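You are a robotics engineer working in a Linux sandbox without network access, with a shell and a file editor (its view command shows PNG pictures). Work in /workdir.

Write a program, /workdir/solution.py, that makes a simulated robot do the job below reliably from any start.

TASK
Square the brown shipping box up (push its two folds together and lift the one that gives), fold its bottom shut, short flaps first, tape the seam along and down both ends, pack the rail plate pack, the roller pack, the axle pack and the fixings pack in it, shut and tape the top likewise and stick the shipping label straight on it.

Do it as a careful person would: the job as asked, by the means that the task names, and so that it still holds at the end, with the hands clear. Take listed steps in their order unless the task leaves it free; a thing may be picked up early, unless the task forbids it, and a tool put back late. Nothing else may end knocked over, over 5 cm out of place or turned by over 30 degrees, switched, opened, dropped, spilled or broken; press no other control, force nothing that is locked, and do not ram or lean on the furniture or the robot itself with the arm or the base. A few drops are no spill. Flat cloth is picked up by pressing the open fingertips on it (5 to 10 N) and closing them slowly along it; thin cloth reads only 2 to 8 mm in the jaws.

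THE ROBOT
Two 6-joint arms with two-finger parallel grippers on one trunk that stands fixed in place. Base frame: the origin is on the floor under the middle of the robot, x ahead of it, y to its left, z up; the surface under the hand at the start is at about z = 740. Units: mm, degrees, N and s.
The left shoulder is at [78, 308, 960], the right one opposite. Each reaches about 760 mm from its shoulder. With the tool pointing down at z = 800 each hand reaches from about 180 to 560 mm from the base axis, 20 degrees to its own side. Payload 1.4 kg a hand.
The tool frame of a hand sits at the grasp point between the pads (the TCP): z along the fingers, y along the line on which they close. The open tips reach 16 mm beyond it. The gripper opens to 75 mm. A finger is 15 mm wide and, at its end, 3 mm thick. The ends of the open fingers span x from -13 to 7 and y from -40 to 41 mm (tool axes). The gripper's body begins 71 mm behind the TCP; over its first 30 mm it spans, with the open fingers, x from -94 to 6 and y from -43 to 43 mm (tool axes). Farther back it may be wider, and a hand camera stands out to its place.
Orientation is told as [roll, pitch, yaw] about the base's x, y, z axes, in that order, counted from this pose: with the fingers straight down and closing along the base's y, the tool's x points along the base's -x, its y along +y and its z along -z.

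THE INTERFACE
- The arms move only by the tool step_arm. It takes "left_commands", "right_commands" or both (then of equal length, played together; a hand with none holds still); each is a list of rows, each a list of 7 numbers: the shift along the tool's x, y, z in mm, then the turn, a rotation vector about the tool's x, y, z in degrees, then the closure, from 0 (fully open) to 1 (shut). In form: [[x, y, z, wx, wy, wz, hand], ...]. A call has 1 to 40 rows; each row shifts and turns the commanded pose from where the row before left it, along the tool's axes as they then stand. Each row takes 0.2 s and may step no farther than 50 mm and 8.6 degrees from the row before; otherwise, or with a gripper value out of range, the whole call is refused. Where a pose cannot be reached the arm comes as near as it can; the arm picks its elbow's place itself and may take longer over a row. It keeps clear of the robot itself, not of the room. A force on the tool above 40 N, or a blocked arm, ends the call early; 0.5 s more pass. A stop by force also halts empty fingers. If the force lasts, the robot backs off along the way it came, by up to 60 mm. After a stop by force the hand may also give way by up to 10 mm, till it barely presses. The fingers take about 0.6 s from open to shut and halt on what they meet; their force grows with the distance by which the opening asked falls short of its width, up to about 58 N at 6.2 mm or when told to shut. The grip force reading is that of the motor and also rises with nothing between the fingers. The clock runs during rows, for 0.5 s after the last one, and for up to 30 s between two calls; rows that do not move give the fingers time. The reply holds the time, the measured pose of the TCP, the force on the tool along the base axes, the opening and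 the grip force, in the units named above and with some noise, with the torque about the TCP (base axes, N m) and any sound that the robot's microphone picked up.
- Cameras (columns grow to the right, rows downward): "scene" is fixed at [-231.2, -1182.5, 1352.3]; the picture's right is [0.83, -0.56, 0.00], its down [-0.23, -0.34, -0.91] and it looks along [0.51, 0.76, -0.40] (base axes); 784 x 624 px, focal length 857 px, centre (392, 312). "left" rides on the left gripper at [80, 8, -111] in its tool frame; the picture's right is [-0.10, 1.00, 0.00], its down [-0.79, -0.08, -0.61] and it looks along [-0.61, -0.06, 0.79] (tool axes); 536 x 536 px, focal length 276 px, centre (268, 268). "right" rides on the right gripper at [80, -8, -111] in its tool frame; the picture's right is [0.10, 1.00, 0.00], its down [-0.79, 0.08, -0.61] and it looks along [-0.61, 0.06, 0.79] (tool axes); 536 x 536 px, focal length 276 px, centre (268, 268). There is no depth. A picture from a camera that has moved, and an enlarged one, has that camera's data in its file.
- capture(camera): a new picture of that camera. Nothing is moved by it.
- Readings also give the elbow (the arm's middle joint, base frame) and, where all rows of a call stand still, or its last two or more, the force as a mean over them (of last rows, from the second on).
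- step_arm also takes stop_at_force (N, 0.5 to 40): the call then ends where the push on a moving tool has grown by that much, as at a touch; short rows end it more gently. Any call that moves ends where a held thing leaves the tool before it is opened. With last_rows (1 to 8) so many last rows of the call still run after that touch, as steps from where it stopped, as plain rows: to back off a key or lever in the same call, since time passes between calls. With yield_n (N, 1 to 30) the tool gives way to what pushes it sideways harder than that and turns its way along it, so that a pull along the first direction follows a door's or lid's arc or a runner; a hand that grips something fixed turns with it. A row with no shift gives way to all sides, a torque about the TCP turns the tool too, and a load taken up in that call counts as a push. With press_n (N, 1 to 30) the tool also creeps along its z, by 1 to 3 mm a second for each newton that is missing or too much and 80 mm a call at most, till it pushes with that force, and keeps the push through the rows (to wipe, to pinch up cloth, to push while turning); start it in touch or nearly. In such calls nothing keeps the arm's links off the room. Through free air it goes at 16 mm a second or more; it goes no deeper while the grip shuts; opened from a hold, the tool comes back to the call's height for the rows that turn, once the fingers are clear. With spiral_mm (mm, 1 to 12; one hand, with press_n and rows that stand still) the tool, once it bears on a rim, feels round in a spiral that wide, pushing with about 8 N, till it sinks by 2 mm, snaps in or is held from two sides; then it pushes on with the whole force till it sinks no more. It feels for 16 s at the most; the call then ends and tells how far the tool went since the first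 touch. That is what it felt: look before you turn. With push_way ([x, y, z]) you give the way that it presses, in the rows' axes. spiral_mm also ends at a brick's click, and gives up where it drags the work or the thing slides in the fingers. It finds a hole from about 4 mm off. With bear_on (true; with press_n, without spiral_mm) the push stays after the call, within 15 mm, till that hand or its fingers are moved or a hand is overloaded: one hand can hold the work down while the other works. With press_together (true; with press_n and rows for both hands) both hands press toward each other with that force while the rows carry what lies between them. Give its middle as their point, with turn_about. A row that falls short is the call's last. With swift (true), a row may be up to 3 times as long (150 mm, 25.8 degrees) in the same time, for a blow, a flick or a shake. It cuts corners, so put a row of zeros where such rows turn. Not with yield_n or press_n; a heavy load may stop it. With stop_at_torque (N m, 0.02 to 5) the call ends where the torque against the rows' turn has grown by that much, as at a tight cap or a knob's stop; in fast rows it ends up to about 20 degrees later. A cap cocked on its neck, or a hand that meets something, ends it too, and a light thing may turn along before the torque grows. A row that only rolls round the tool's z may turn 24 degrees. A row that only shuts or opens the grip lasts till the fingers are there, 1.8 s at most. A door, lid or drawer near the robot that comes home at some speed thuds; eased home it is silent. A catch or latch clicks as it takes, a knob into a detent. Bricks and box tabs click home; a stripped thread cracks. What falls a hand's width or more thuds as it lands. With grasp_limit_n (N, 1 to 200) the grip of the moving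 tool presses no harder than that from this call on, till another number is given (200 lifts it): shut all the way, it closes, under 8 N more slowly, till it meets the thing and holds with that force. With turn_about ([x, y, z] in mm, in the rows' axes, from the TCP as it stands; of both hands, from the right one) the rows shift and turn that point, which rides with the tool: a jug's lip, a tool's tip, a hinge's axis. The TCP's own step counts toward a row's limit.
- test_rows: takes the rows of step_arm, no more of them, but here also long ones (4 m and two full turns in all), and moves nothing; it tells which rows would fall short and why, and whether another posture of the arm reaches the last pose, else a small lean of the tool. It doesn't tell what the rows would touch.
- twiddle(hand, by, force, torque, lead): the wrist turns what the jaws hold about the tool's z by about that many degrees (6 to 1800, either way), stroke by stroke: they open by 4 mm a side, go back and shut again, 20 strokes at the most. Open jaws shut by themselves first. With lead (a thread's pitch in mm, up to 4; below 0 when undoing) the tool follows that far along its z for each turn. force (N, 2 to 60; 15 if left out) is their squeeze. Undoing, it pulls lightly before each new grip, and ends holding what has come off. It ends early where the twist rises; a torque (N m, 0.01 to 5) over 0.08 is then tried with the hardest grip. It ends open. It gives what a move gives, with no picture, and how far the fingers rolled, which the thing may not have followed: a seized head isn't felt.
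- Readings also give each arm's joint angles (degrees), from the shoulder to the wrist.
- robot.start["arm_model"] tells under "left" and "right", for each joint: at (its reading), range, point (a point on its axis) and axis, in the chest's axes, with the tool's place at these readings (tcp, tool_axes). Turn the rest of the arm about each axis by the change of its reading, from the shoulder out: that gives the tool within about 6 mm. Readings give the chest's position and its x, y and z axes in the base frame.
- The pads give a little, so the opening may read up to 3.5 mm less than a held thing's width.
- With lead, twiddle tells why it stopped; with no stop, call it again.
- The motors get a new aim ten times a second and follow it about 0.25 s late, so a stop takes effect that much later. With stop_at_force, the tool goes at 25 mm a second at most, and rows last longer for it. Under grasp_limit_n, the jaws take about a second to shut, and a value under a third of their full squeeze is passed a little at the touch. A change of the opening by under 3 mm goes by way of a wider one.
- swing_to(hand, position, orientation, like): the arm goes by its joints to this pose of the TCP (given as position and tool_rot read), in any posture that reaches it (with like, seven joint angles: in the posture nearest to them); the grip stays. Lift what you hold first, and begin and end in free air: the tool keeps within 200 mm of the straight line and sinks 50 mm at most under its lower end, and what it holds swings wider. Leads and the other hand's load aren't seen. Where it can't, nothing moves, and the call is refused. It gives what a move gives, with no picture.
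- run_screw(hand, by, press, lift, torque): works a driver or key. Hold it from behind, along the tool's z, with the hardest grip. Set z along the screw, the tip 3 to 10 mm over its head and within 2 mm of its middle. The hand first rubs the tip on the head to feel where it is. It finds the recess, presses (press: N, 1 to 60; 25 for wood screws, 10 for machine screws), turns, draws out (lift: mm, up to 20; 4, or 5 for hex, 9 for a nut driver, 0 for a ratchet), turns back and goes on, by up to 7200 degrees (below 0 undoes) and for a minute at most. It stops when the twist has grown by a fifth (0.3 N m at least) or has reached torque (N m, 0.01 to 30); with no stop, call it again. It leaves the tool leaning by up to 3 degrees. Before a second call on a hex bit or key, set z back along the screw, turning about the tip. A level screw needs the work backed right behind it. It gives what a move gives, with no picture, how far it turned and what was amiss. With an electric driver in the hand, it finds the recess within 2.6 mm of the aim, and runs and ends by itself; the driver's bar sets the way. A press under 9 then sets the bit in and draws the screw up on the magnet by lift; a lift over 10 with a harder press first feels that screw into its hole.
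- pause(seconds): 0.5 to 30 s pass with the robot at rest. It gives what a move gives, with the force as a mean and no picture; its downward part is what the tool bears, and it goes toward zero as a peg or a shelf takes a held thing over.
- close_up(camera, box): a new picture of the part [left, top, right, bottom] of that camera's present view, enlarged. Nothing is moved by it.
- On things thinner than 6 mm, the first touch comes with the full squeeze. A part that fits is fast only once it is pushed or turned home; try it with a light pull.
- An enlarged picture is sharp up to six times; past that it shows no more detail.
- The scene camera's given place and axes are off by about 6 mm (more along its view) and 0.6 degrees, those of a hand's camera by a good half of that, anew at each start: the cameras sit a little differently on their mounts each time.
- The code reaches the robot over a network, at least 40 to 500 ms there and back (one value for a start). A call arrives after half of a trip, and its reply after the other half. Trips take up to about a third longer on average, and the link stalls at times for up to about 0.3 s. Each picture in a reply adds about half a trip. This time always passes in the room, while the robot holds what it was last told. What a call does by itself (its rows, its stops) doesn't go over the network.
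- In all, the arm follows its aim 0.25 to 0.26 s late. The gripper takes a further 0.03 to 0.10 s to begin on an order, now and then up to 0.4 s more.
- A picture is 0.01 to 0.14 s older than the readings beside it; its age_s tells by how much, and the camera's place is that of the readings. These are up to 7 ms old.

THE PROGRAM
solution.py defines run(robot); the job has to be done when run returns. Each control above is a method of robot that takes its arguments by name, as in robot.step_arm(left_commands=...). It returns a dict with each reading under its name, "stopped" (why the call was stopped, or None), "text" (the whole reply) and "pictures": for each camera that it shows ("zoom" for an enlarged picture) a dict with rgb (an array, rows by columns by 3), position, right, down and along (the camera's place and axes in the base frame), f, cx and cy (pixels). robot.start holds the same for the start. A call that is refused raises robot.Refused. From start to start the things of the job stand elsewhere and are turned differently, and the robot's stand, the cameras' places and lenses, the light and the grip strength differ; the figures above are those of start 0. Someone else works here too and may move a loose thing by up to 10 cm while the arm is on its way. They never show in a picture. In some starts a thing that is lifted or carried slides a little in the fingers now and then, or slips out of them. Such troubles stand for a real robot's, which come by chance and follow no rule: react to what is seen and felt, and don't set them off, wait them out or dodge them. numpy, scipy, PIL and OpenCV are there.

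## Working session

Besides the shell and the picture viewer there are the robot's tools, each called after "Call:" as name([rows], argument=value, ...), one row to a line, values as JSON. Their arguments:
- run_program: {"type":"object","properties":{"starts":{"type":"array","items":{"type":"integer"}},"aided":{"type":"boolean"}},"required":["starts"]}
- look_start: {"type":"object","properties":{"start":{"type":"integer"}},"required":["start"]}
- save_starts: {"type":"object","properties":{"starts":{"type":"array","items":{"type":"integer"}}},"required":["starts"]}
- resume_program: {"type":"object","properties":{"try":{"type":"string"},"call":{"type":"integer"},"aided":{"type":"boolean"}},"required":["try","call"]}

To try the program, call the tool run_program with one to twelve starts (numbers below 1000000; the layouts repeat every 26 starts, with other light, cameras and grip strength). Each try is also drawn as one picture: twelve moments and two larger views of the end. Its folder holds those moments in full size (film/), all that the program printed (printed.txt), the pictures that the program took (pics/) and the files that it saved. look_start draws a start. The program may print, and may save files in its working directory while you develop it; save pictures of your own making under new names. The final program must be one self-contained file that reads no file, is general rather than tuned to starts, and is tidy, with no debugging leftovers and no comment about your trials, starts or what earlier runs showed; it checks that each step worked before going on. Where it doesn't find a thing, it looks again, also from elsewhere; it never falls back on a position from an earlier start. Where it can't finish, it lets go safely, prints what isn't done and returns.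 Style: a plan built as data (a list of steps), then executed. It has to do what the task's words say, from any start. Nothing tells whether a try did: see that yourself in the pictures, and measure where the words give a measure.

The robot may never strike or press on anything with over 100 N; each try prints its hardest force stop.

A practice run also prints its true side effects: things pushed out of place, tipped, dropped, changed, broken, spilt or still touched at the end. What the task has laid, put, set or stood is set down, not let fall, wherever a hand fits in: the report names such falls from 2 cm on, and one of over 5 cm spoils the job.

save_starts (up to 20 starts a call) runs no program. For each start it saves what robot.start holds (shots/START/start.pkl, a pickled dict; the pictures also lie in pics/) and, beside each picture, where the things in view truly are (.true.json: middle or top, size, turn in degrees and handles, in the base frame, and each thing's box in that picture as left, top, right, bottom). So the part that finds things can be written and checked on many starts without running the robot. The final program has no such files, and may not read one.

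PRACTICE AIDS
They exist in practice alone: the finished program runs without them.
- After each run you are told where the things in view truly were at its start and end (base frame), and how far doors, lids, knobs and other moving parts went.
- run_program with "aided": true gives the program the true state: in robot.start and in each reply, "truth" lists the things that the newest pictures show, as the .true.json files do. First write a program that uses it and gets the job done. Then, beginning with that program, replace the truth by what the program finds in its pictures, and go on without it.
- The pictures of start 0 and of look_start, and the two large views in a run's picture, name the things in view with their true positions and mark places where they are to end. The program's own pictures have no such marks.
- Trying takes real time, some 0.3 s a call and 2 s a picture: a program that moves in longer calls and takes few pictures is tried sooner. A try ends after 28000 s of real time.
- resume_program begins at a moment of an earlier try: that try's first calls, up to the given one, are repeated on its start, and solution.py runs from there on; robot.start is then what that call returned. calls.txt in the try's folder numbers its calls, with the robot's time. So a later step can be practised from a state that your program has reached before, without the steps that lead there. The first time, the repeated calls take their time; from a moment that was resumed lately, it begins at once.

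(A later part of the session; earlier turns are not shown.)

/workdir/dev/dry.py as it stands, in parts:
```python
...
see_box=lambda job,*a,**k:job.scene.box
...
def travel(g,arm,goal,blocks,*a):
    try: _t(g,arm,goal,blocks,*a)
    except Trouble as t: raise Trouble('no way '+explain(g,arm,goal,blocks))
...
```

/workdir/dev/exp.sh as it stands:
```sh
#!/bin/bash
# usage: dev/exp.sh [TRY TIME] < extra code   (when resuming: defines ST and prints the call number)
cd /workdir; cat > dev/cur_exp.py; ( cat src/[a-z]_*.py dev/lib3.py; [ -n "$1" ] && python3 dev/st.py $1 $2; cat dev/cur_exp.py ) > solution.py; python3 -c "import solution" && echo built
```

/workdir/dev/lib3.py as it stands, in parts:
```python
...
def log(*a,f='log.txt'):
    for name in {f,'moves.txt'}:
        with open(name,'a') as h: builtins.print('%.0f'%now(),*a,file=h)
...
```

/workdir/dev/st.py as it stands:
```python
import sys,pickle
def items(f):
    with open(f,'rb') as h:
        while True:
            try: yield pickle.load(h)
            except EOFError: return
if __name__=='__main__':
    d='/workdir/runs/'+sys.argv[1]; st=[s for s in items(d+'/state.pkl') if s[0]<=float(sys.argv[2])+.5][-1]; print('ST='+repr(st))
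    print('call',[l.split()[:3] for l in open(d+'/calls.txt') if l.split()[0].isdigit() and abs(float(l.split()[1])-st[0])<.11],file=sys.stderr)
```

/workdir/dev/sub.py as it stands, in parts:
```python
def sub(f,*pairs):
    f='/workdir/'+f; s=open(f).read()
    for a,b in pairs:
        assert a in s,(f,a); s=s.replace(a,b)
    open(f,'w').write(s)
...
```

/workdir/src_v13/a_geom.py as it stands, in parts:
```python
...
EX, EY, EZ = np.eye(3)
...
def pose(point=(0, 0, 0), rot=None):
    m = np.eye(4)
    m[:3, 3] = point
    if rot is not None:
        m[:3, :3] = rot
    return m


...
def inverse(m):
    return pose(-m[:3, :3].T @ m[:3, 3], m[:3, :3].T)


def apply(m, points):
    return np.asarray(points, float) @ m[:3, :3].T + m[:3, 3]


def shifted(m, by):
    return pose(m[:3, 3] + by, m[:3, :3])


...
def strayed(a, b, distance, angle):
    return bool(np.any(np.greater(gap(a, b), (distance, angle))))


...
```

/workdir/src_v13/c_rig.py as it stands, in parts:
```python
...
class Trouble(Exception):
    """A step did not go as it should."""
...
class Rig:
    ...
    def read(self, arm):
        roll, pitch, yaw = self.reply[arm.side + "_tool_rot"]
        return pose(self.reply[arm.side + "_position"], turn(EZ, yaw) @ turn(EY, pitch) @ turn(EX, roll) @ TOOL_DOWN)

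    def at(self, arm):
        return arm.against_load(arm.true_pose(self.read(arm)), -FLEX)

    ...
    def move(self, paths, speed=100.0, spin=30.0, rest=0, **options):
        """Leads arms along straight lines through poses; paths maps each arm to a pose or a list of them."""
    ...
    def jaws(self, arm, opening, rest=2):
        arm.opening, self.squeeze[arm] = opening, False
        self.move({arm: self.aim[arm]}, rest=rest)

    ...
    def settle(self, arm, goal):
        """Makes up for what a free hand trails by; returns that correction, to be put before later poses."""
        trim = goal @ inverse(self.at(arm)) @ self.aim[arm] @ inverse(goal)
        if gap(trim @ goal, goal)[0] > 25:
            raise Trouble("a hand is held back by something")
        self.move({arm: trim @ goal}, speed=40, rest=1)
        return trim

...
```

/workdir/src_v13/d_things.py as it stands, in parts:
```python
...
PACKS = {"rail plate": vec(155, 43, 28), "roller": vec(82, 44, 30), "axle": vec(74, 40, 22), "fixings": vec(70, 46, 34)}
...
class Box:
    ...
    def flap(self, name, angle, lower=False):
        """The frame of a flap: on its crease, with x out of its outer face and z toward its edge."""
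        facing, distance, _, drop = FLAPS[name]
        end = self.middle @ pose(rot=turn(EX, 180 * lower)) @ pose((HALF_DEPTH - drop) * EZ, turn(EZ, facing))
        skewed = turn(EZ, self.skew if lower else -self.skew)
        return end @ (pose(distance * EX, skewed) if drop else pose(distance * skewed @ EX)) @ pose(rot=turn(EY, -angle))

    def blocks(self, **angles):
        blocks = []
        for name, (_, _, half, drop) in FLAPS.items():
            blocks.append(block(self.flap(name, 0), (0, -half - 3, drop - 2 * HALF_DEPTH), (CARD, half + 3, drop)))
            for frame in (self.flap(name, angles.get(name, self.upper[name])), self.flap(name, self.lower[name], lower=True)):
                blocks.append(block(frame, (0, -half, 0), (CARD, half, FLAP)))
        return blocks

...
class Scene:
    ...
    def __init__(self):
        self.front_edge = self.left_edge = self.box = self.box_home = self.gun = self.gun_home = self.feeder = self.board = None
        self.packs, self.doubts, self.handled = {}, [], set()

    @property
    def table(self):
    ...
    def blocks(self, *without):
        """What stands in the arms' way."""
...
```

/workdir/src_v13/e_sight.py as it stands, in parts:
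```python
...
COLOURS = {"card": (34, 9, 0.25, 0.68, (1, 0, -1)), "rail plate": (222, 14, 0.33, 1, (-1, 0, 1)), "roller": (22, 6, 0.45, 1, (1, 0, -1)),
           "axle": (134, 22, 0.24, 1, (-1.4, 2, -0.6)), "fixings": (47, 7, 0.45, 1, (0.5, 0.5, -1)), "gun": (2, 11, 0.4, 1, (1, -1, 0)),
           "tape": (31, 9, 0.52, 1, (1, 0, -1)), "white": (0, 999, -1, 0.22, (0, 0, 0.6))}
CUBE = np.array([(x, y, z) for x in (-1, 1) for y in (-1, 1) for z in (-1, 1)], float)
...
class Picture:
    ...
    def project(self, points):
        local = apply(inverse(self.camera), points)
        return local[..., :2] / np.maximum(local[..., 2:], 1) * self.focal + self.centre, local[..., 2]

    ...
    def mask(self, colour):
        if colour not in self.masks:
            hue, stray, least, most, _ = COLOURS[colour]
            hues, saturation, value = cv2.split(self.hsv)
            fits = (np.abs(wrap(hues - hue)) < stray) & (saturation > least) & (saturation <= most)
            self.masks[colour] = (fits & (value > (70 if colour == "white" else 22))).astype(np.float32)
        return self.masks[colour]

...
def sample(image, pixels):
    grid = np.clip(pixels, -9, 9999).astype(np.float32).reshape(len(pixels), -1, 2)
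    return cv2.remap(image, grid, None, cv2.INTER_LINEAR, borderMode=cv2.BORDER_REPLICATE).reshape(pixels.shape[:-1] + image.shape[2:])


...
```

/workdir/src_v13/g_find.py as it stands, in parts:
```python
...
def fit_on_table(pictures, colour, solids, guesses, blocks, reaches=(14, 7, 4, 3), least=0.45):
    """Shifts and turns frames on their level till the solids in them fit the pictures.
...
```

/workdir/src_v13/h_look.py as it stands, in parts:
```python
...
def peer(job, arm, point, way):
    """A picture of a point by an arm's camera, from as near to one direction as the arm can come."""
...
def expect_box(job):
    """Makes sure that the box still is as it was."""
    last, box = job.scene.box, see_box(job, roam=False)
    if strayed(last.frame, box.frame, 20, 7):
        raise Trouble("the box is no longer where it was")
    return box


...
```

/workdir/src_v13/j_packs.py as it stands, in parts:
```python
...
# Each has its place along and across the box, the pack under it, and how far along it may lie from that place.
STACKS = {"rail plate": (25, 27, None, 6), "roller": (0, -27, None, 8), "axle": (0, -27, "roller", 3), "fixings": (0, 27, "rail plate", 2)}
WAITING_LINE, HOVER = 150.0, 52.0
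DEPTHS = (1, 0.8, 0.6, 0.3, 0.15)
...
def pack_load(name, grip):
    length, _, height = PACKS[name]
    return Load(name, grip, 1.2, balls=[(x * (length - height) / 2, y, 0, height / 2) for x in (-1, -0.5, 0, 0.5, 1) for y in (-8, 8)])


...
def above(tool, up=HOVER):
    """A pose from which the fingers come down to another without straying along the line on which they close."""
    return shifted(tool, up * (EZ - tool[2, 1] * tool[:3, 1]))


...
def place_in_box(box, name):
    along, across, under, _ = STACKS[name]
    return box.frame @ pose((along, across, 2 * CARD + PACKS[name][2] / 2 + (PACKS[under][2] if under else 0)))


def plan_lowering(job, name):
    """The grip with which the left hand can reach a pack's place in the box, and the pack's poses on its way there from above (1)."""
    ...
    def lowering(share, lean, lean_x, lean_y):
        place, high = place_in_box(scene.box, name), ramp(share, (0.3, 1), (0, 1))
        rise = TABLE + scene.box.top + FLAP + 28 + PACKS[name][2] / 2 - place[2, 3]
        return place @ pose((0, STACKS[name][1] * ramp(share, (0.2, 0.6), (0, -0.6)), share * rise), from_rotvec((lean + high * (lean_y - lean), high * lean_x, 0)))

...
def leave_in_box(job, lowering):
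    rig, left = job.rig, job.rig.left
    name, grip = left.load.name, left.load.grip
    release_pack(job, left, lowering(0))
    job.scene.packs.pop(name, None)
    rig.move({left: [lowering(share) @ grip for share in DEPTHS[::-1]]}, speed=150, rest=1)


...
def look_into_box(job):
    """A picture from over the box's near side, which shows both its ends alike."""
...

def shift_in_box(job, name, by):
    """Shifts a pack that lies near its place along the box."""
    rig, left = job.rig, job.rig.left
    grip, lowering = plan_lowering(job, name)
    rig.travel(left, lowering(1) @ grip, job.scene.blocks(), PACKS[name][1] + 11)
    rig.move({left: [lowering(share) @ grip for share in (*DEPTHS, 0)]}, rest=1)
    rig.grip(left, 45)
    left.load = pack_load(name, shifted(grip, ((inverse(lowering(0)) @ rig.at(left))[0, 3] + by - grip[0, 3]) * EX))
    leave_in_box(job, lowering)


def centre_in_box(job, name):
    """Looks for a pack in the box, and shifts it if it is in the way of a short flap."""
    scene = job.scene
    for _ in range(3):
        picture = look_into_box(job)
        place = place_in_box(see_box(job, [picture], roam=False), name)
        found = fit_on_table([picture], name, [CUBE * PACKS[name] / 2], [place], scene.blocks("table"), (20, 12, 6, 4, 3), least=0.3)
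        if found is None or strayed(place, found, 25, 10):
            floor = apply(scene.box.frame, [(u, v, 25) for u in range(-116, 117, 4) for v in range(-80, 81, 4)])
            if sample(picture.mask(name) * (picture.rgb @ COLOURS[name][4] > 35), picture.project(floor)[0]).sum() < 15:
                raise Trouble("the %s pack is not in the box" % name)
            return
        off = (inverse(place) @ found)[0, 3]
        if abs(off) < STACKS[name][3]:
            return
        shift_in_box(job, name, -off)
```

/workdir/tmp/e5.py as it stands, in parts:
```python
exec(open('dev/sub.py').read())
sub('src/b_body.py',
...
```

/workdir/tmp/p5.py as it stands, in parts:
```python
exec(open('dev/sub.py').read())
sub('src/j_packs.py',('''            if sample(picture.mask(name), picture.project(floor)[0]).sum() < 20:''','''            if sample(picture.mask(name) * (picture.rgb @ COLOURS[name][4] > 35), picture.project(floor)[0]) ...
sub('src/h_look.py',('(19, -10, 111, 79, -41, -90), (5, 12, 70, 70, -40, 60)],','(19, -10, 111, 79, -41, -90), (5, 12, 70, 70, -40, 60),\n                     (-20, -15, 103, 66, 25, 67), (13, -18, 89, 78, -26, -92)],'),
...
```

```bash
cd /workdir; cat > tmp/e1.py <<'EOF'
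exec(open('dev/sub.py').read())
s=open('src/j_packs.py').read()
i=s.index('def shift_in_box')
s=s[:i]+'''def shift_in_box(job, name, by):
    """Takes a pack that lies near its place by its top and shifts it along the box, unless the fingers miss it."""
    rig, left, (_, width, height) = job.rig, job.rig.left, PACKS[name]
    grip, lowering = plan_lowering(job, name)
    rig.travel(left, lowering(1) @ grip, job.scene.blocks(), width + 18)
    expect_box(job)
    way, grip = [lowering(share) @ grip for share in DEPTHS[:-1]], shifted(grip, (height - 20) * EZ)
    tool = lowering(0) @ grip
    rig.move({left: way + [above(tool, 24)]}, rest=1)
    rig.move({left: rig.settle(left, above(tool, 24)) @ tool}, speed=60, rest=1)
    if rig.at(left)[2, 3] - tool[2, 3] > 7 or abs(rig.grip(left, 45) + 2 - width) > 6:
        rig.jaws(left, width + 18)
        rig.move({left: [above(tool, 24)] + way[::-1]}, rest=1)
        return
    left.load = pack_load(name, shifted(grip, ((inverse(lowering(0)) @ rig.at(left))[0, 3] + by - grip[0, 3]) * EX))
    leave_in_box(job, lowering)


def shows_in_box(picture, box, name):
    floor = apply(box.frame, [(u, v, 25) for u in range(-116, 117, 4) for v in range(-80, 81, 4)])
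    return sample(picture.mask(name) * (picture.rgb @ COLOURS[name][4] > 35), picture.project(floor)[0]).sum() > 15


def centre_in_box(job, name):
    """Looks for a pack in the box, and shifts it if it is in the way of a short flap."""
    scene = job.scene
    for shifts in range(3):
        picture = look_into_box(job)
        box = see_box(job, [picture], roam=False)
        place = place_in_box(box, name)
        found = fit_on_table([picture], name, [CUBE * PACKS[name] / 2], [place], scene.blocks("table"), (20, 12, 6, 4, 3), least=0.3)
        if found is None or strayed(place, found, 25, 10):
            if shows_in_box(picture, box, name) or shows_in_box(peer(job, job.rig.left, apply(box.frame, (0, -30, box.top)), EZ), box, name):
                return
            raise Trouble("the %s pack is not in the box" % name)
        along, across, _ = (inverse(place) @ found)[:3, 3]
        if not shifts:
            scene.miss += np.clip(along, -6, 6) / 2
        if abs(along) < STACKS[name][3] or abs(across - 2) > 9:
            return
        shift_in_box(job, name, -along)


'''
open('src/j_packs.py','w').write(s)
sub('src/j_packs.py',
 ('place, high = place_in_box(scene.box, name), ramp','place, high = place_in_box(scene.box, name) @ pose(-scene.miss * EX), ramp'),
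 ('"roller": (0, -27, None, 8)','"roller": (0, -27, None, 12)'))
sub('src/d_things.py',
 ('''        self.packs, self.doubts, self.handled = {}, [], set()
''','''        self.packs, self.doubts, self.handled = {}, [], set()
        self.miss = -2.5  # how far along the box the packs land from where they are aimed
'''))
EOF
python3 tmp/e1.py; grep -n "def restore" -B2 -A16 dev/lib3.py; cat dev/dry.py | head -80
```

```text
56-def save_state(job):
57-    g=job.rig; record('state.pkl',[[g.command[A],g.aim[A],g.squeeze[A],A.opening,A.load,A.errors] for A in g.arms],job.scene,job.eyes.casts,job.eyes.errors,GAUGE[0])
58:def restore(robot,st):
59-    if not all(k in (robot.start.get('pictures') or {}) for k in ('scene','left','right')): robot.start['pictures']={k:robot.capture(camera=k)['pictures'][k] for k in ('scene','left','right')}; NPIC[0]=3
60-    job=Job(robot); g=job.rig; arms,job.scene,job.eyes.casts,job.eyes.errors,GAUGE[0]=unplain(list(st[1:]))
61-    for k,v in Scene().__dict__.items(): job.scene.__dict__.setdefault(k,v)
62-    for A,(c,a,s,o,l,e) in zip(g.arms,arms): g.command[A],g.aim[A],g.squeeze[A],A.opening,A.load=c,a,s,o,l; A.set_errors(e)
63-    return job
64-def hook(owner,name):
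65-    def deco(f):
66-        old=getattr(owner,name) if owner else globals()[name]
67-        def _w(*a,**k): return f(old,*a,**k)
68-        setattr(owner,name,_w) if owner else globals().__setitem__(name,_w)
69-    return deco
70-@hook(Job,'__init__')
71-def _h(old,job,robot): old(job,robot); JOB[0]=job; note_truth(robot.start)
72-@hook(Job,'manages')
73-def _h(old,job,action,*a):
74-    log('==',action.__name__,*[x for x in a if not isinstance(x,list)],'(%d)'%(time.time()-T0))
# kinematic dry run of the whole plan with perfect sight: python3 dev/dry.py LAYOUT...
exec(open('/workdir/dev/scan.py').read())
import traceback,os
_p=Arm.pressing; _al=Arm.against_load; NOTES=[]
def pressing(a,tool,*x,**k):
    T=_p(a,tool,*x,**k); v=a.shape(T)[1]
    if v<0: NOTES.append(('press-'+a.side[0],round(v),sys._getframe(1).f_code.co_name))
    return tool
Arm.pressing=pressing; Arm.against_load=lambda a,t,g:t
_b=best_posture
def best_posture(*a,**k):
    Arm.pressing=_p
    try: return _b(*a,**k)
    finally: Arm.pressing=pressing
def choose(arm,*a,**k):
    p,r=best_posture(arm,*a,**k)
    if r<6: NOTES.append(('choose-'+arm.side[0],round(r),sys._getframe(1).f_code.co_name))
    return p
class Mock:
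    class Refused(Exception): pass
    def __init__(s):
        s.r=dict(text='',stopped=None,time=0.); s.A={k:Arm(k) for k in SIDES}; s.T={k:s.A[k].read_pose(lookout(s.A[k])) for k in SIDES}; s.job=None
        for k in SIDES: s.r.update({k+'_width':0,k+'_finger_force':0,k+'_wrist_force':[0,0,0]})
    def step_arm(s,left_commands=None,right_commands=None,**kw):
        g=s.job.rig; f=sys._getframe(2); tag=f.f_code.co_name+':%d'%f.f_lineno*0
        while f.f_code.co_name in('travel','settle','jaws','grip','roll'): f=f.f_back
        tag=f.f_code.co_name
        for i in range(len(left_commands or right_commands)):
            s.r['time']+=.2
            for k,rows in (('left',left_commands),('right',right_commands)):
                if rows: r=rows[i]; s.T[k]=s.T[k]@small_pose(r[:6]); s.r[k+'_width']=75*(1-r[6])
            if i%2: continue
            sh={A.side:A.shape(A.true_pose(s.T[A.side])) for A in g.arms}
            bl=s.job.scene.blocks(*[A.load.name for A in g.arms],'label','box' if tag in('carry_box','square_box','bend','push_long_flap','fold_long_flap','squeeze') else '')
            for k,v in (('reach-l',sh['left'][1]),('reach-r',sh['right'][1]),('arms',between(sh['left'][0][:ARM_COUNT],sh['right'][0])),*[('hit-'+k[0],clearances(sh[k][0][FINGER_COUNT:ARM_COUNT],bl).min()) for k in SIDES],
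                        *[('load-'+k[0],clearances(sh[k][0],s.job.scene.fixtures()).min()) for k in SIDES]):
                if v<0: NOTES.append((k,round(v),tag))
        s.r['time']+=.7
        return s.pause(0)
    def pause(s,seconds):
        s.r['time']+=seconds
        for k in SIDES:
            s.r[k+'_position']=list(s.T[k][:3,3]); s.r[k+'_tool_rot']=list(Rotation.from_matrix(s.T[k][:3,:3]@TOOL_DOWN).as_euler('xyz',degrees=True))
        return dict(s.r)
see_pack=lambda job,name,*a,**k:job.scene.packs[name]
see_gun=lambda job,*a,**k:job.scene.gun
def _centre(job,name): look_into_box(job); name=='fixings' and shift_in_box(job,name,3)
PLAN=[(s[0],_centre,s[2]) if s[1] is centre_in_box else s for s in PLAN if s[1] is not check_label]
_d=swing_handle_in
def swing_handle_in(job): _d(job); print('  swing'); job.scene.gun=job.scene.gun@pose((-100,50,0),turn(EZ,-25))@pose((100,-50,0))
expect_gun=check_pack_in_hand=check_gun_in_hand=check_label=lambda *a:None
see_box=lambda job,*a,**k:job.scene.box
seek=lambda job,*a,**k:job.scene.feeder
taped=fit_on_table=lambda *a,**k:True
views=lambda *a:[[]]
_fl=fold_long_flap
def _drift(job,name):
    _fl(job,name)
    if name=='near': job.scene.box.frame=job.scene.box.frame@pose(25*EY)
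PLAN=[(s[0],_drift,s[2]) if s[1] is _fl else s for s in PLAN]
_pp=plan_pinning
def plan_pinning(job,box,tries):
    r=_pp(job,box,tries)
    if tries>100: print('   pin',round(r[1]),r[0].round())
    return r
_ss=swept_by_stroke
def swept_by_stroke(*a):
    Arm.pressing,Arm.against_load=_p,_al
    try: return _ss(*a)
    finally: Arm.pressing=pressing; Arm.against_load=lambda a,t,g:t
_fs=fold_short_flaps
def _both(job): spread_long_flaps(job); _fs(job)
PLAN=[(s[0],_both) if s[1] is _fs and "top" in s[0] else s for s in PLAN]
label_in_fingers=lambda job: job.rig.at(job.rig.left)@inverse(job.rig.left.load.grip)@pose(114*EX)
_g=Rig.grip
def grip(g,arm,f):
    _g(g,arm,f); l=sys._getframe(1).f_locals; arm.opening=l.get('width',22 if 'side' not in l else 2)-2; return arm.opening
Rig.grip=grip
_r=Stroke.roll
def roll(s,*st,**k):
```

```bash
cd /workdir; sed -i 's/abs(across - 2) > 9/abs(across) > 10/' src/j_packs.py; (python3 dev/dry.py 7 > tmp/d7.txt 2>&1 &  python3 dev/dry.py 15 > tmp/d15.txt 2>&1; wait); grep -iE "pack|Trace|Error|Trouble" tmp/d7.txt tmp/d15.txt | cut -c1-200; tail -2 tmp/d7.txt
```

```text
tmp/d7.txt:  7 put the roller pack in {'choose-l@plan_lowering': 5} 
tmp/d15.txt:  15 put the roller pack in {'choose-l@plan_lowering': 6} 
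   pin 28 [-43.  69.  46. -37. -89.]
7 sim 857 cpu 69 (398, -302, -70) (390, -282, -70) (365, -20, -92) (380, -160, -53) (400, -145, -53) (365, -20, -92) (395, -160, -53) (415, -145, -53)
```

```bash
cd /workdir; dev/exp.sh <<'EOF'
def stress(job,name):
    miss=job.scene.miss
    if name!='roller':
        log('  forced shift'); shift_in_box(job,name,3 if name=='axle' else -3); centre_in_box(job,name)
    job.scene.miss=miss
PLAN=[t for s in PLAN for t in ([s,('stress',stress,s[2])] if s[1] is centre_in_box else [s])]
EOF
grep -n "PLAN" dev/lib3.py; cp -r src src_v14
```

```text
built
140:    for text,*step in PLAN[first:last]:
```

Call:
run_program(starts=[163,171,182,185,187,188,190,191,192,193,194,199])

```text
start 163: the program ran to its end; ended at 1362 s after 691 calls; force stops 0; side effects: none; picture: runs/085_start163/film.png
truly, at the start (base frame, mm): rail plate pack middle [393.0, 31.0, 754.0], turned 88.0 degrees; brown shipping box inside top [322.0, -236.0, 828.0], turned -69.0 degrees; roller pack middle [429.0, 211.0, 755.0], turned -3.0 degrees; axle pack middle [494.0, -21.0, 751.0], turned 89.0 degrees; fixings pack middle [303.0, 26.0, 757.0], turned 63.0 degrees; shipping label middle [566.0, 98.0, 815.0], turned -91.0 degrees; brown shipping box left bottom flap middle [268.0, -219.0, 749.0], turned to 0.0 degrees (shut 90.0, open 0.0); brown shipping box left wall middle [352.0, -187.0, 749.0], turned to 2.0 degrees (shut 90.0, open 0.0); brown shipping box front bottom flap middle [276.0, -253.0, 742.0], turned to 0.0 degrees (shut 90.0, open 0.0); brown shipping box left top flap middle [436.0, -156.0, 749.0], turned to 0.0 degrees (shut 90.0, open 0.0); brown shipping box front top flap middle [452.0, -187.0,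 742.0], turned to 0.0 degrees (shut 90.0, open 0.0); brown shipping box back bottom flap middle [336.0, -412.0, 752.0], turned to 0.0 degrees (shut 90.0, open 0.0); brown shipping box back wall middle [424.0, -379.0, 752.0], turned to 178.0 degrees (shut 90.0, open 0.0); brown shipping box right bottom flap middle [352.0, -444.0, 745.0], turned to -0.0 degrees (shut 90.0, open 0.0); brown shipping box back top flap middle [512.0, -346.0, 752.0], turned to 0.0 degrees (shut 90.0, open 0.0); brown shipping box right wall middle [436.0, -412.0, 745.0], turned to 2.0 degrees (shut 90.0, open 0.0)
truly, at the end (base frame, mm): brown shipping box middle [447.0, -22.0, 792.0], turned -93.0 degrees; rail plate pack middle [391.0, -48.0, 761.0], turned 84.0 degrees; axle pack middle [335.0, -25.0, 788.0], turned 84.0 degrees; fixings pack middle [391.0, -27.0, 792.0], turned 85.0 degrees; shipping label middle [566.0, 98.0, 815.0], turned -91.0 degrees; brown shipping box left top flap middle [367.0, 58.0, 836.0], turned to 94.7 degrees (shut 90.0, open 0.0); brown shipping box left wall middle [367.0, 101.0, 792.0], turned to 87.8 degrees (shut 90.0, open 0.0); brown shipping box back top flap middle [274.0, -19.0, 886.0], turned to 0.1 degrees (shut 90.0, open 0.0); brown shipping box front top flap middle [447.0, -22.0, 886.0], turned to 0.1 degrees (shut 90.0, open 0.0); red tape gun middle [422.0, -621.0, 769.0], turned 33.0 degrees; brown shipping box back wall middle [274.0, -19.0, 792.0], turned to 92.2 degrees (shut 90.0, open 0.0); brown shipping box right top flap middle [354.0, -103.0, 857.0], turned to 65.7 degrees (shut 90.0, open 0.0); label feeder middle [592.0, 98.0, 777.0], turned -91.0 degrees; brown shipping box right wall middle [353.0, -142.0, 792.0],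 turned to 87.8 degrees (shut 90.0, open 0.0)
truly, parts that move: brown shipping box left bottom flap turns from 90 (shut) to 0 (open) degrees: 0 at the start, 0 to 153.5 on the way, 89.7 at the end; brown shipping box left wall turns from 90 (shut) to 0 (open) degrees: 2 at the start, 2 to 132.8 on the way, 87.8 at the end; brown shipping box front bottom flap turns from 90 (shut) to 0 (open) degrees: 0 at the start, 0 to 90.4 on the way, 90 at the end; brown shipping box left top flap turns from 90 (shut) to 0 (open) degrees: 0 at the start, 0 to 154.9 on the way, 94.7 at the end; brown shipping box front top flap turns from 90 (shut) to 0 (open) degrees: 0 at the start, -4.9 to 1 on the way, 0.1 at the end; brown shipping box back bottom flap turns from 90 (shut) to 0 (open) degrees: 0 at the start, 0 to 90.5 on the way, 90 at the end; brown shipping box back wall turns from 90 (shut) to 0 (open) degrees: 178 at the start, 47.2 to 178 on the way, 92.2 at the end; brown shipping box right bottom flap turns from 90 (shut) to 0 (open) degrees: -0 at the start, -0 to 154.2 on the way, 89.7 at the end

start 171: the program ran to its end; ended at 1315 s after 629 calls; force stops 0; side effects: none; picture: runs/085_start171/film.png
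truly, at the start (base frame, mm): rail plate pack middle [569.0, 78.0, 754.0], turned 4.0 degrees; brown shipping box inside top [478.0, -85.0, 828.0], turned -96.0 degrees; roller pack middle [471.0, 159.0, 755.0], turned -2.0 degrees; axle pack middle [487.0, 263.0, 751.0], turned 147.0 degrees; fixings pack middle [581.0, 176.0, 757.0], turned 175.0 degrees; shipping label middle [743.0, 169.0, 815.0], turned -89.0 degrees; brown shipping box front bottom flap middle [429.0, -79.0, 742.0], turned to 0.0 degrees (shut 90.0, open 0.0); brown shipping box back bottom flap middle [410.0, -248.0, 752.0], turned to 0.0 degrees (shut 90.0, open 0.0); brown shipping box left bottom flap middle [437.0, -45.0, 749.0], turned to 0.0 degrees (shut 90.0, open 0.0); brown shipping box right bottom flap middle [410.0, -283.0, 745.0], turned to -0.0 degrees (shut 90.0, open 0.0); brown shipping box left wall middle [526.0, -55.0, 749.0], turned to 2.0 degrees (shut 90.0, open 0.0); brown shipping box back wall middle [503.0, -258.0, 752.0], turned to 178.0 degrees (shut 90.0, open 0.0); brown shipping box right wall middle [499.0, -294.0, 745.0], turned to 2.0 degrees (shut 90.0, open 0.0); brown shipping box front top flap middle [615.0, -100.0, 742.0], turned to 0.0 degrees (shut 90.0, open 0.0); brown shipping box left top flap middle [616.0, -65.0, 749.0], turned to 0.0 degrees (shut 90.0, open 0.0); brown shipping box back top flap middle [597.0, -269.0, 752.0], turned to 0.0 degrees (shut 90.0, open 0.0)
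truly, at the end (base frame, mm): shipping label middle [403.0, -187.0, 845.0], turned -147.0 degrees; brown shipping box back top flap middle [411.0, -193.0, 843.0], turned to 90.0 degrees (shut 90.0, open 0.0); brown shipping box right top flap middle [489.0, -232.0, 839.0], turned to 90.0 degrees (shut 90.0, open 0.0); brown shipping box back wall middle [375.0, -217.0, 792.0], turned to 91.7 degrees (shut 90.0, open 0.0); brown shipping box right wall middle [514.0, -268.0, 792.0], turned to 88.3 degrees (shut 90.0, open 0.0); red tape gun middle [544.0, -498.0, 769.0], turned 13.0 degrees; brown shipping box front top flap middle [481.0, -140.0, 843.0], turned to 90.2 degrees (shut 90.0, open 0.0); brown shipping box left top flap middle [403.0, -101.0, 837.0], turned to 92.8 degrees (shut 90.0, open 0.0); brown shipping box back bottom flap middle [411.0, -193.0, 742.0], turned to 90.0 degrees (shut 90.0, open 0.0); brown shipping box left wall middle [378.0, -65.0, 792.0], turned to 88.3 degrees (shut 90.0, open 0.0)
truly, parts that move: brown shipping box front bottom flap turns from 90 (shut) to 0 (open) degrees: 0 at the start, 0 to 90.4 on the way, 90 at the end; brown shipping box back bottom flap turns from 90 (shut) to 0 (open) degrees: 0 at the start, 0 to 90.3 on the way, 90 at the end; brown shipping box left bottom flap turns from 90 (shut) to 0 (open) degrees: 0 at the start, 0 to 153.9 on the way, 89.7 at the end; brown shipping box right bottom flap turns from 90 (shut) to 0 (open) degrees: -0 at the start, -0 to 151.8 on the way, 89.7 at the end; brown shipping box left wall turns from 90 (shut) to 0 (open) degrees: 2 at the start, 2 to 135 on the way, 88.3 at the end; brown shipping box back wall turns from 90 (shut) to 0 (open) degrees: 178 at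 the start, 45 to 178 on the way, 91.7 at the end; brown shipping box right wall turns from 90 (shut) to 0 (open) degrees: 2 at the start, 2 to 135 on the way, 88.3 at the end; brown shipping box front top flap turns from 90 (shut) to 0 (open) degrees: 0 at the start, -3.6 to 90.4 on the way, 90.2 at the end

start 182: the program ran to its end; ended at 1327 s after 708 calls; force stops 0; side effects: none; picture: runs/085_start182/film.png
truly, at the start (base frame, mm): brown shipping box middle [432.0, -244.0, 742.0], turned -62.0 degrees; rail plate pack middle [416.0, 10.0, 754.0], turned 92.0 degrees; brown shipping box inside top [393.0, -265.0, 828.0], turned -62.0 degrees; roller pack middle [324.0, 101.0, 755.0], turned 178.0 degrees; axle pack middle [361.0, 211.0, 751.0], turned -130.0 degrees; fixings pack middle [565.0, 173.0, 757.0], turned 147.0 degrees; shipping label middle [651.0, 13.0, 815.0], turned -81.0 degrees; brown shipping box left bottom flap middle [336.0, -256.0, 749.0], turned to 0.0 degrees (shut 90.0, open 0.0); brown shipping box left wall middle [416.0, -213.0, 749.0], turned to 2.0 degrees (shut 90.0, open 0.0); brown shipping box front bottom flap middle [350.0, -288.0, 742.0], turned to 0.0 degrees (shut 90.0, open 0.0); brown shipping box left top flap middle [495.0, -170.0, 749.0], turned to 0.0 degrees (shut 90.0, open 0.0); brown shipping box front top flap middle [515.0, -199.0, 742.0], turned to 0.0 degrees (shut 90.0, open 0.0); brown shipping box back bottom flap middle [430.0, -438.0, 752.0], turned to 0.0 degrees (shut 90.0, open 0.0); brown shipping box back wall middle [513.0, -394.0, 752.0], turned to 178.0 degrees (shut 90.0, open 0.0); brown shipping box right bottom flap middle [450.0, -467.0, 745.0], turned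 to -0.0 degrees (shut 90.0, open 0.0); brown shipping box back top flap middle [595.0, -349.0, 752.0], turned to 0.0 degrees (shut 90.0, open 0.0)
truly, at the end (base frame, mm): brown shipping box middle [465.0, -105.0, 792.0], turned -55.0 degrees; shipping label middle [348.0, -178.0, 845.0], turned -145.0 degrees; brown shipping box right top flap middle [439.0, -222.0, 839.0], turned to 90.0 degrees (shut 90.0, open 0.0); brown shipping box back top flap middle [361.0, -184.0, 843.0], turned to 90.2 degrees (shut 90.0, open 0.0); brown shipping box back wall middle [326.0, -209.0, 792.0], turned to 91.8 degrees (shut 90.0, open 0.0); brown shipping box right wall middle [465.0, -257.0, 792.0], turned to 88.2 degrees (shut 90.0, open 0.0); brown shipping box front top flap middle [430.0, -130.0, 843.0], turned to 90.2 degrees (shut 90.0, open 0.0); red tape gun middle [473.0, -626.0, 769.0], turned -11.0 degrees; brown shipping box right bottom flap middle [439.0, -222.0, 745.0], turned to 89.7 degrees (shut 90.0, open 0.0); brown shipping box left top flap middle [351.0, -92.0, 836.0], turned to 93.7 degrees (shut 90.0, open 0.0); brown shipping box back bottom flap middle [361.0, -184.0, 742.0], turned to 90.0 degrees (shut 90.0, open 0.0); brown shipping box left wall middle [325.0, -57.0, 792.0], turned to 88.2 degrees (shut 90.0, open 0.0)
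truly, parts that move: brown shipping box left bottom flap turns from 90 (shut) to 0 (open) degrees: 0 at the start, 0 to 153.1 on the way, 89.7 at the end; brown shipping box left wall turns from 90 (shut) to 0 (open) degrees: 2 at the start, 2 to 134 on the way, 88.2 at the end; brown shipping box front bottom flap turns from 90 (shut) to 0 (open) degrees: 0 at the start, 0 to 90.4 on the way, 90 at the end; brown shipping box left top flap turns from 90 (shut) to 0 (open) degrees: 0 at the start, 0 to 153.9 on the way, 93.7 at the end; brown shipping box front top flap turns from 90 (shut) to 0 (open) degrees: 0 at the start, -4.7 to 90.4 on the way, 90.2 at the end; brown shipping box back bottom flap turns from 90 (shut) to 0 (open) degrees: 0 at the start, 0 to 90.4 on the way, 90 at the end; brown shipping box back wall turns from 90 (shut) to 0 (open) degrees: 178 at the start, 46 to 178 on the way, 91.8 at the end; brown shipping box right bottom flap turns from 90 (shut) to 0 (open) degrees: -0 at the start, -0 to 153.4 on the way, 89.7 at the end

start 185: the program ran to its end; ended at 1406 s after 620 calls; force stops 0; side effects: none; picture: runs/085_start185/film.png
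truly, at the start (base frame, mm): brown shipping box middle [355.0, -178.0, 742.0], turned -64.0 degrees; rail plate pack middle [306.0, 54.0, 754.0], turned 5.0 degrees; brown shipping box inside top [315.0, -198.0, 828.0], turned -64.0 degrees; roller pack middle [380.0, 291.0, 755.0], turned 10.0 degrees; axle pack middle [373.0, 153.0, 751.0], turned 159.0 degrees; fixings pack middle [564.0, 251.0, 757.0], turned -46.0 degrees; shipping label middle [518.0, 55.0, 815.0], turned -70.0 degrees; brown shipping box left wall middle [340.0, -146.0, 749.0], turned to 2.0 degrees (shut 90.0, open 0.0); brown shipping box left bottom flap middle [259.0, -186.0, 749.0], turned to 0.0 degrees (shut 90.0, open 0.0); brown shipping box left top flap middle [420.0, -106.0, 749.0], turned to 0.0 degrees (shut 90.0, open 0.0); brown shipping box front bottom flap middle [271.0, -220.0, 742.0], turned to 0.0 degrees (shut 90.0, open 0.0); brown shipping box front top flap middle [439.0, -136.0, 742.0], turned to 0.0 degrees (shut 90.0, open 0.0); brown shipping box back wall middle [431.0, -330.0, 752.0], turned to 178.0 degrees (shut 90.0, open 0.0); brown shipping box back bottom flap middle [347.0, -372.0, 752.0], turned to 0.0 degrees (shut 90.0, open 0.0); label feeder middle [542.0, 64.0, 777.0], turned -70.0 degrees; brown shipping box back top flap middle [515.0, -288.0, 752.0], turned to 0.0 degrees (shut 90.0, open 0.0)
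truly, at the end (base frame, mm): brown shipping box middle [459.0, -153.0, 792.0], turned -63.0 degrees; shipping label middle [336.0, -213.0, 845.0], turned -153.0 degrees; brown shipping box right top flap middle [417.0, -265.0, 839.0], turned to 90.0 degrees (shut 90.0, open 0.0); brown shipping box back top flap middle [345.0, -217.0, 843.0], turned to 90.0 degrees (shut 90.0, open 0.0); brown shipping box right wall middle [438.0, -303.0, 792.0], turned to 88.2 degrees (shut 90.0, open 0.0); brown shipping box back wall middle [306.0, -237.0, 792.0], turned to 91.8 degrees (shut 90.0, open 0.0); brown shipping box front top flap middle [420.0, -173.0, 843.0], turned to 90.2 degrees (shut 90.0, open 0.0); brown shipping box right bottom flap middle [417.0, -265.0, 745.0], turned to 89.7 degrees (shut 90.0, open 0.0); brown shipping box left top flap middle [348.0, -124.0, 836.0], turned to 94.1 degrees (shut 90.0, open 0.0); red tape gun middle [489.0, -571.0, 769.0], turned 6.0 degrees; brown shipping box back bottom flap middle [345.0, -217.0, 742.0], turned to 90.0 degrees (shut 90.0, open 0.0); label feeder middle [543.0, 63.0, 777.0], turned -70.0 degrees
truly, parts that move: brown shipping box left wall turns from 90 (shut) to 0 (open) degrees: 2 at the start, 2 to 135 on the way, 88.2 at the end; brown shipping box left bottom flap turns from 90 (shut) to 0 (open) degrees: 0 at the start, 0 to 155 on the way, 89.7 at the end; brown shipping box left top flap turns from 90 (shut) to 0 (open) degrees: 0 at the start, 0 to 154.8 on the way, 94.1 at the end; brown shipping box front bottom flap turns from 90 (shut) to 0 (open) degrees: 0 at the start, -1.4 to 90.4 on the way, 90 at the end; brown shipping box front top flap turns from 90 (shut) to 0 (open) degrees: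 0 at the start, -0.3 to 90.4 on the way, 90.2 at the end; brown shipping box back wall turns from 90 (shut) to 0 (open) degrees: 178 at the start, 45 to 178 on the way, 91.8 at the end; brown shipping box back bottom flap turns from 90 (shut) to 0 (open) degrees: 0 at the start, -1.1 to 90.3 on the way, 90 at the end; brown shipping box back top flap turns from 90 (shut) to 0 (open) degrees: 0 at the start, 0 to 90.3 on the way, 90 at the end

start 187: the program ran to its end; ended at 1358 s after 641 calls; force stops 0; side effects: none; picture: runs/085_start187/film.png
truly, at the start (base frame, mm): rail plate pack middle [358.0, -52.0, 754.0], turned 3.0 degrees; brown shipping box inside top [381.0, -218.0, 828.0], turned -90.0 degrees; roller pack middle [463.0, 91.0, 755.0], turned 62.0 degrees; axle pack middle [310.0, 47.0, 751.0], turned 154.0 degrees; fixings pack middle [288.0, 204.0, 757.0], turned 114.0 degrees; shipping label middle [554.0, 93.0, 815.0], turned -93.0 degrees; brown shipping box left bottom flap middle [336.0, -183.0, 749.0], turned to 0.0 degrees (shut 90.0, open 0.0); brown shipping box front bottom flap middle [332.0, -218.0, 742.0], turned to 0.0 degrees (shut 90.0, open 0.0); brown shipping box left wall middle [426.0, -183.0, 749.0], turned to 2.0 degrees (shut 90.0, open 0.0); brown shipping box back bottom flap middle [331.0, -388.0, 752.0], turned to 0.0 degrees (shut 90.0, open 0.0); brown shipping box left top flap middle [516.0, -184.0, 749.0], turned to 0.0 degrees (shut 90.0, open 0.0); brown shipping box back wall middle [424.0, -388.0, 752.0], turned to 178.0 degrees (shut 90.0, open 0.0); brown shipping box front top flap middle [519.0, -219.0, 742.0], turned to 0.0 degrees (shut 90.0, open 0.0); brown shipping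 box right bottom flap middle [334.0, -423.0, 745.0], turned to -0.0 degrees (shut 90.0, open 0.0); brown shipping box right wall middle [424.0, -424.0, 745.0], turned to 2.0 degrees (shut 90.0, open 0.0); brown shipping box back top flap middle [518.0, -389.0, 752.0], turned to 0.0 degrees (shut 90.0, open 0.0)
truly, at the end (base frame, mm): brown shipping box middle [453.0, -119.0, 792.0], turned -55.0 degrees; shipping label middle [341.0, -193.0, 845.0], turned -146.0 degrees; brown shipping box right top flap middle [426.0, -236.0, 839.0], turned to 90.0 degrees (shut 90.0, open 0.0); brown shipping box back top flap middle [348.0, -197.0, 843.0], turned to 90.1 degrees (shut 90.0, open 0.0); brown shipping box right wall middle [452.0, -271.0, 792.0], turned to 88.3 degrees (shut 90.0, open 0.0); brown shipping box back wall middle [313.0, -222.0, 792.0], turned to 91.7 degrees (shut 90.0, open 0.0); brown shipping box front top flap middle [417.0, -144.0, 843.0], turned to 90.3 degrees (shut 90.0, open 0.0); brown shipping box left top flap middle [339.0, -105.0, 836.0], turned to 94.0 degrees (shut 90.0, open 0.0); label feeder middle [580.0, 91.0, 777.0], turned -93.0 degrees; red tape gun middle [491.0, -646.0, 769.0], turned 2.0 degrees
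truly, parts that move: brown shipping box left bottom flap turns from 90 (shut) to 0 (open) degrees: 0 at the start, 0 to 153.9 on the way, 89.7 at the end; brown shipping box front bottom flap turns from 90 (shut) to 0 (open) degrees: 0 at the start, -1.5 to 90.4 on the way, 90 at the end; brown shipping box left wall turns from 90 (shut) to 0 (open) degrees: 2 at the start, 2 to 133.4 on the way, 88.3 at the end; brown shipping box back bottom flap turns from 90 (shut) to 0 (open) degrees: 0 at the start, -1.3 to 90.4 on the way, 90 at the end; brown shipping box left top flap turns from 90 (shut) to 0 (open) degrees: 0 at the start, 0 to 154.6 on the way, 94 at the end; brown shipping box back wall turns from 90 (shut) to 0 (open) degrees: 178 at the start, 46.6 to 178 on the way, 91.7 at the end; brown shipping box front top flap turns from 90 (shut) to 0 (open) degrees: 0 at the start, -6.7 to 90.4 on the way, 90.3 at the end; brown shipping box right bottom flap turns from 90 (shut) to 0 (open) degrees: -0 at the start, -0 to 152.2 on the way, 89.7 at the end

start 188: the program ran to its end; ended at 1601 s after 894 calls; force stops 0; side effects: none; picture: runs/085_start188/film.png
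truly, at the start (base frame, mm): rail plate pack middle [488.0, -43.0, 754.0], turned -8.0 degrees; brown shipping box inside top [450.0, -215.0, 828.0], turned -90.0 degrees; roller pack middle [476.0, 213.0, 755.0], turned 67.0 degrees; axle pack middle [557.0, 86.0, 751.0], turned 163.0 degrees; fixings pack middle [449.0, 74.0, 757.0], turned -143.0 degrees; shipping label middle [670.0, 20.0, 815.0], turned -90.0 degrees; brown shipping box front bottom flap middle [401.0, -215.0, 742.0], turned to 0.0 degrees (shut 90.0, open 0.0); brown shipping box left bottom flap middle [405.0, -180.0, 749.0], turned to 0.0 degrees (shut 90.0, open 0.0); brown shipping box back bottom flap middle [401.0, -385.0, 752.0], turned to 0.0 degrees (shut 90.0, open 0.0); brown shipping box left wall middle [495.0, -180.0, 749.0], turned to 2.0 degrees (shut 90.0, open 0.0); brown shipping box right bottom flap middle [405.0, -420.0, 745.0], turned to -0.0 degrees (shut 90.0, open 0.0); brown shipping box back wall middle [495.0, -385.0, 752.0], turned to 178.0 degrees (shut 90.0, open 0.0); brown shipping box right wall middle [495.0, -420.0, 745.0], turned to 2.0 degrees (shut 90.0, open 0.0); brown shipping box left top flap middle [585.0, -180.0, 749.0], turned to 0.0 degrees (shut 90.0, open 0.0); brown shipping box front top flap middle [589.0, -215.0, 742.0], turned to 0.0 degrees (shut 90.0, open 0.0); brown shipping box back top flap middle [589.0, -385.0, 752.0], turned to 0.0 degrees (shut 90.0, open 0.0)
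truly, at the end (base frame, mm): brown shipping box middle [465.0, -103.0, 792.0], turned -54.0 degrees; shipping label middle [353.0, -180.0, 845.0], turned -144.0 degrees; brown shipping box right top flap middle [441.0, -220.0, 839.0], turned to 90.0 degrees (shut 90.0, open 0.0); brown shipping box back top flap middle [362.0, -183.0, 843.0], turned to 90.2 degrees (shut 90.0, open 0.0); brown shipping box back wall middle [327.0, -208.0, 792.0], turned to 91.7 degrees (shut 90.0, open 0.0); brown shipping box right wall middle [467.0, -254.0, 792.0], turned to 88.3 degrees (shut 90.0, open 0.0); brown shipping box front top flap middle [430.0, -128.0, 843.0], turned to 90.2 degrees (shut 90.0, open 0.0); brown shipping box left top flap middle [351.0, -91.0, 836.0], turned to 93.9 degrees (shut 90.0, open 0.0); brown shipping box back bottom flap middle [362.0, -183.0, 742.0], turned to 90.0 degrees (shut 90.0, open 0.0); brown shipping box left wall middle [325.0, -56.0, 792.0], turned to 88.3 degrees (shut 90.0, open 0.0); red tape gun middle [523.0, -638.0, 769.0], turned 12.0 degrees
truly, parts that move: brown shipping box front bottom flap turns from 90 (shut) to 0 (open) degrees: 0 at the start, -0.3 to 90.3 on the way, 90 at the end; brown shipping box left bottom flap turns from 90 (shut) to 0 (open) degrees: 0 at the start, 0 to 152.7 on the way, 89.7 at the end; brown shipping box back bottom flap turns from 90 (shut) to 0 (open) degrees: 0 at the start, 0 to 90.3 on the way, 90 at the end; brown shipping box left wall turns from 90 (shut) to 0 (open) degrees: 2 at the start, 2 to 133.7 on the way, 88.3 at the end; brown shipping box right bottom flap turns from 90 (shut) to 0 (open) degrees: -0 at the start, -0 to 150.4 on the way, 89.7 at the end;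 brown shipping box back wall turns from 90 (shut) to 0 (open) degrees: 178 at the start, 46.3 to 178 on the way, 91.7 at the end; brown shipping box right wall turns from 90 (shut) to 0 (open) degrees: 2 at the start, 2 to 133.7 on the way, 88.3 at the end; brown shipping box left top flap turns from 90 (shut) to 0 (open) degrees: 0 at the start, 0 to 154.4 on the way, 93.9 at the end

start 190: the program ran to its end; ended at 1314 s after 625 calls; force stops 0; side effects: none; picture: runs/085_start190/film.png
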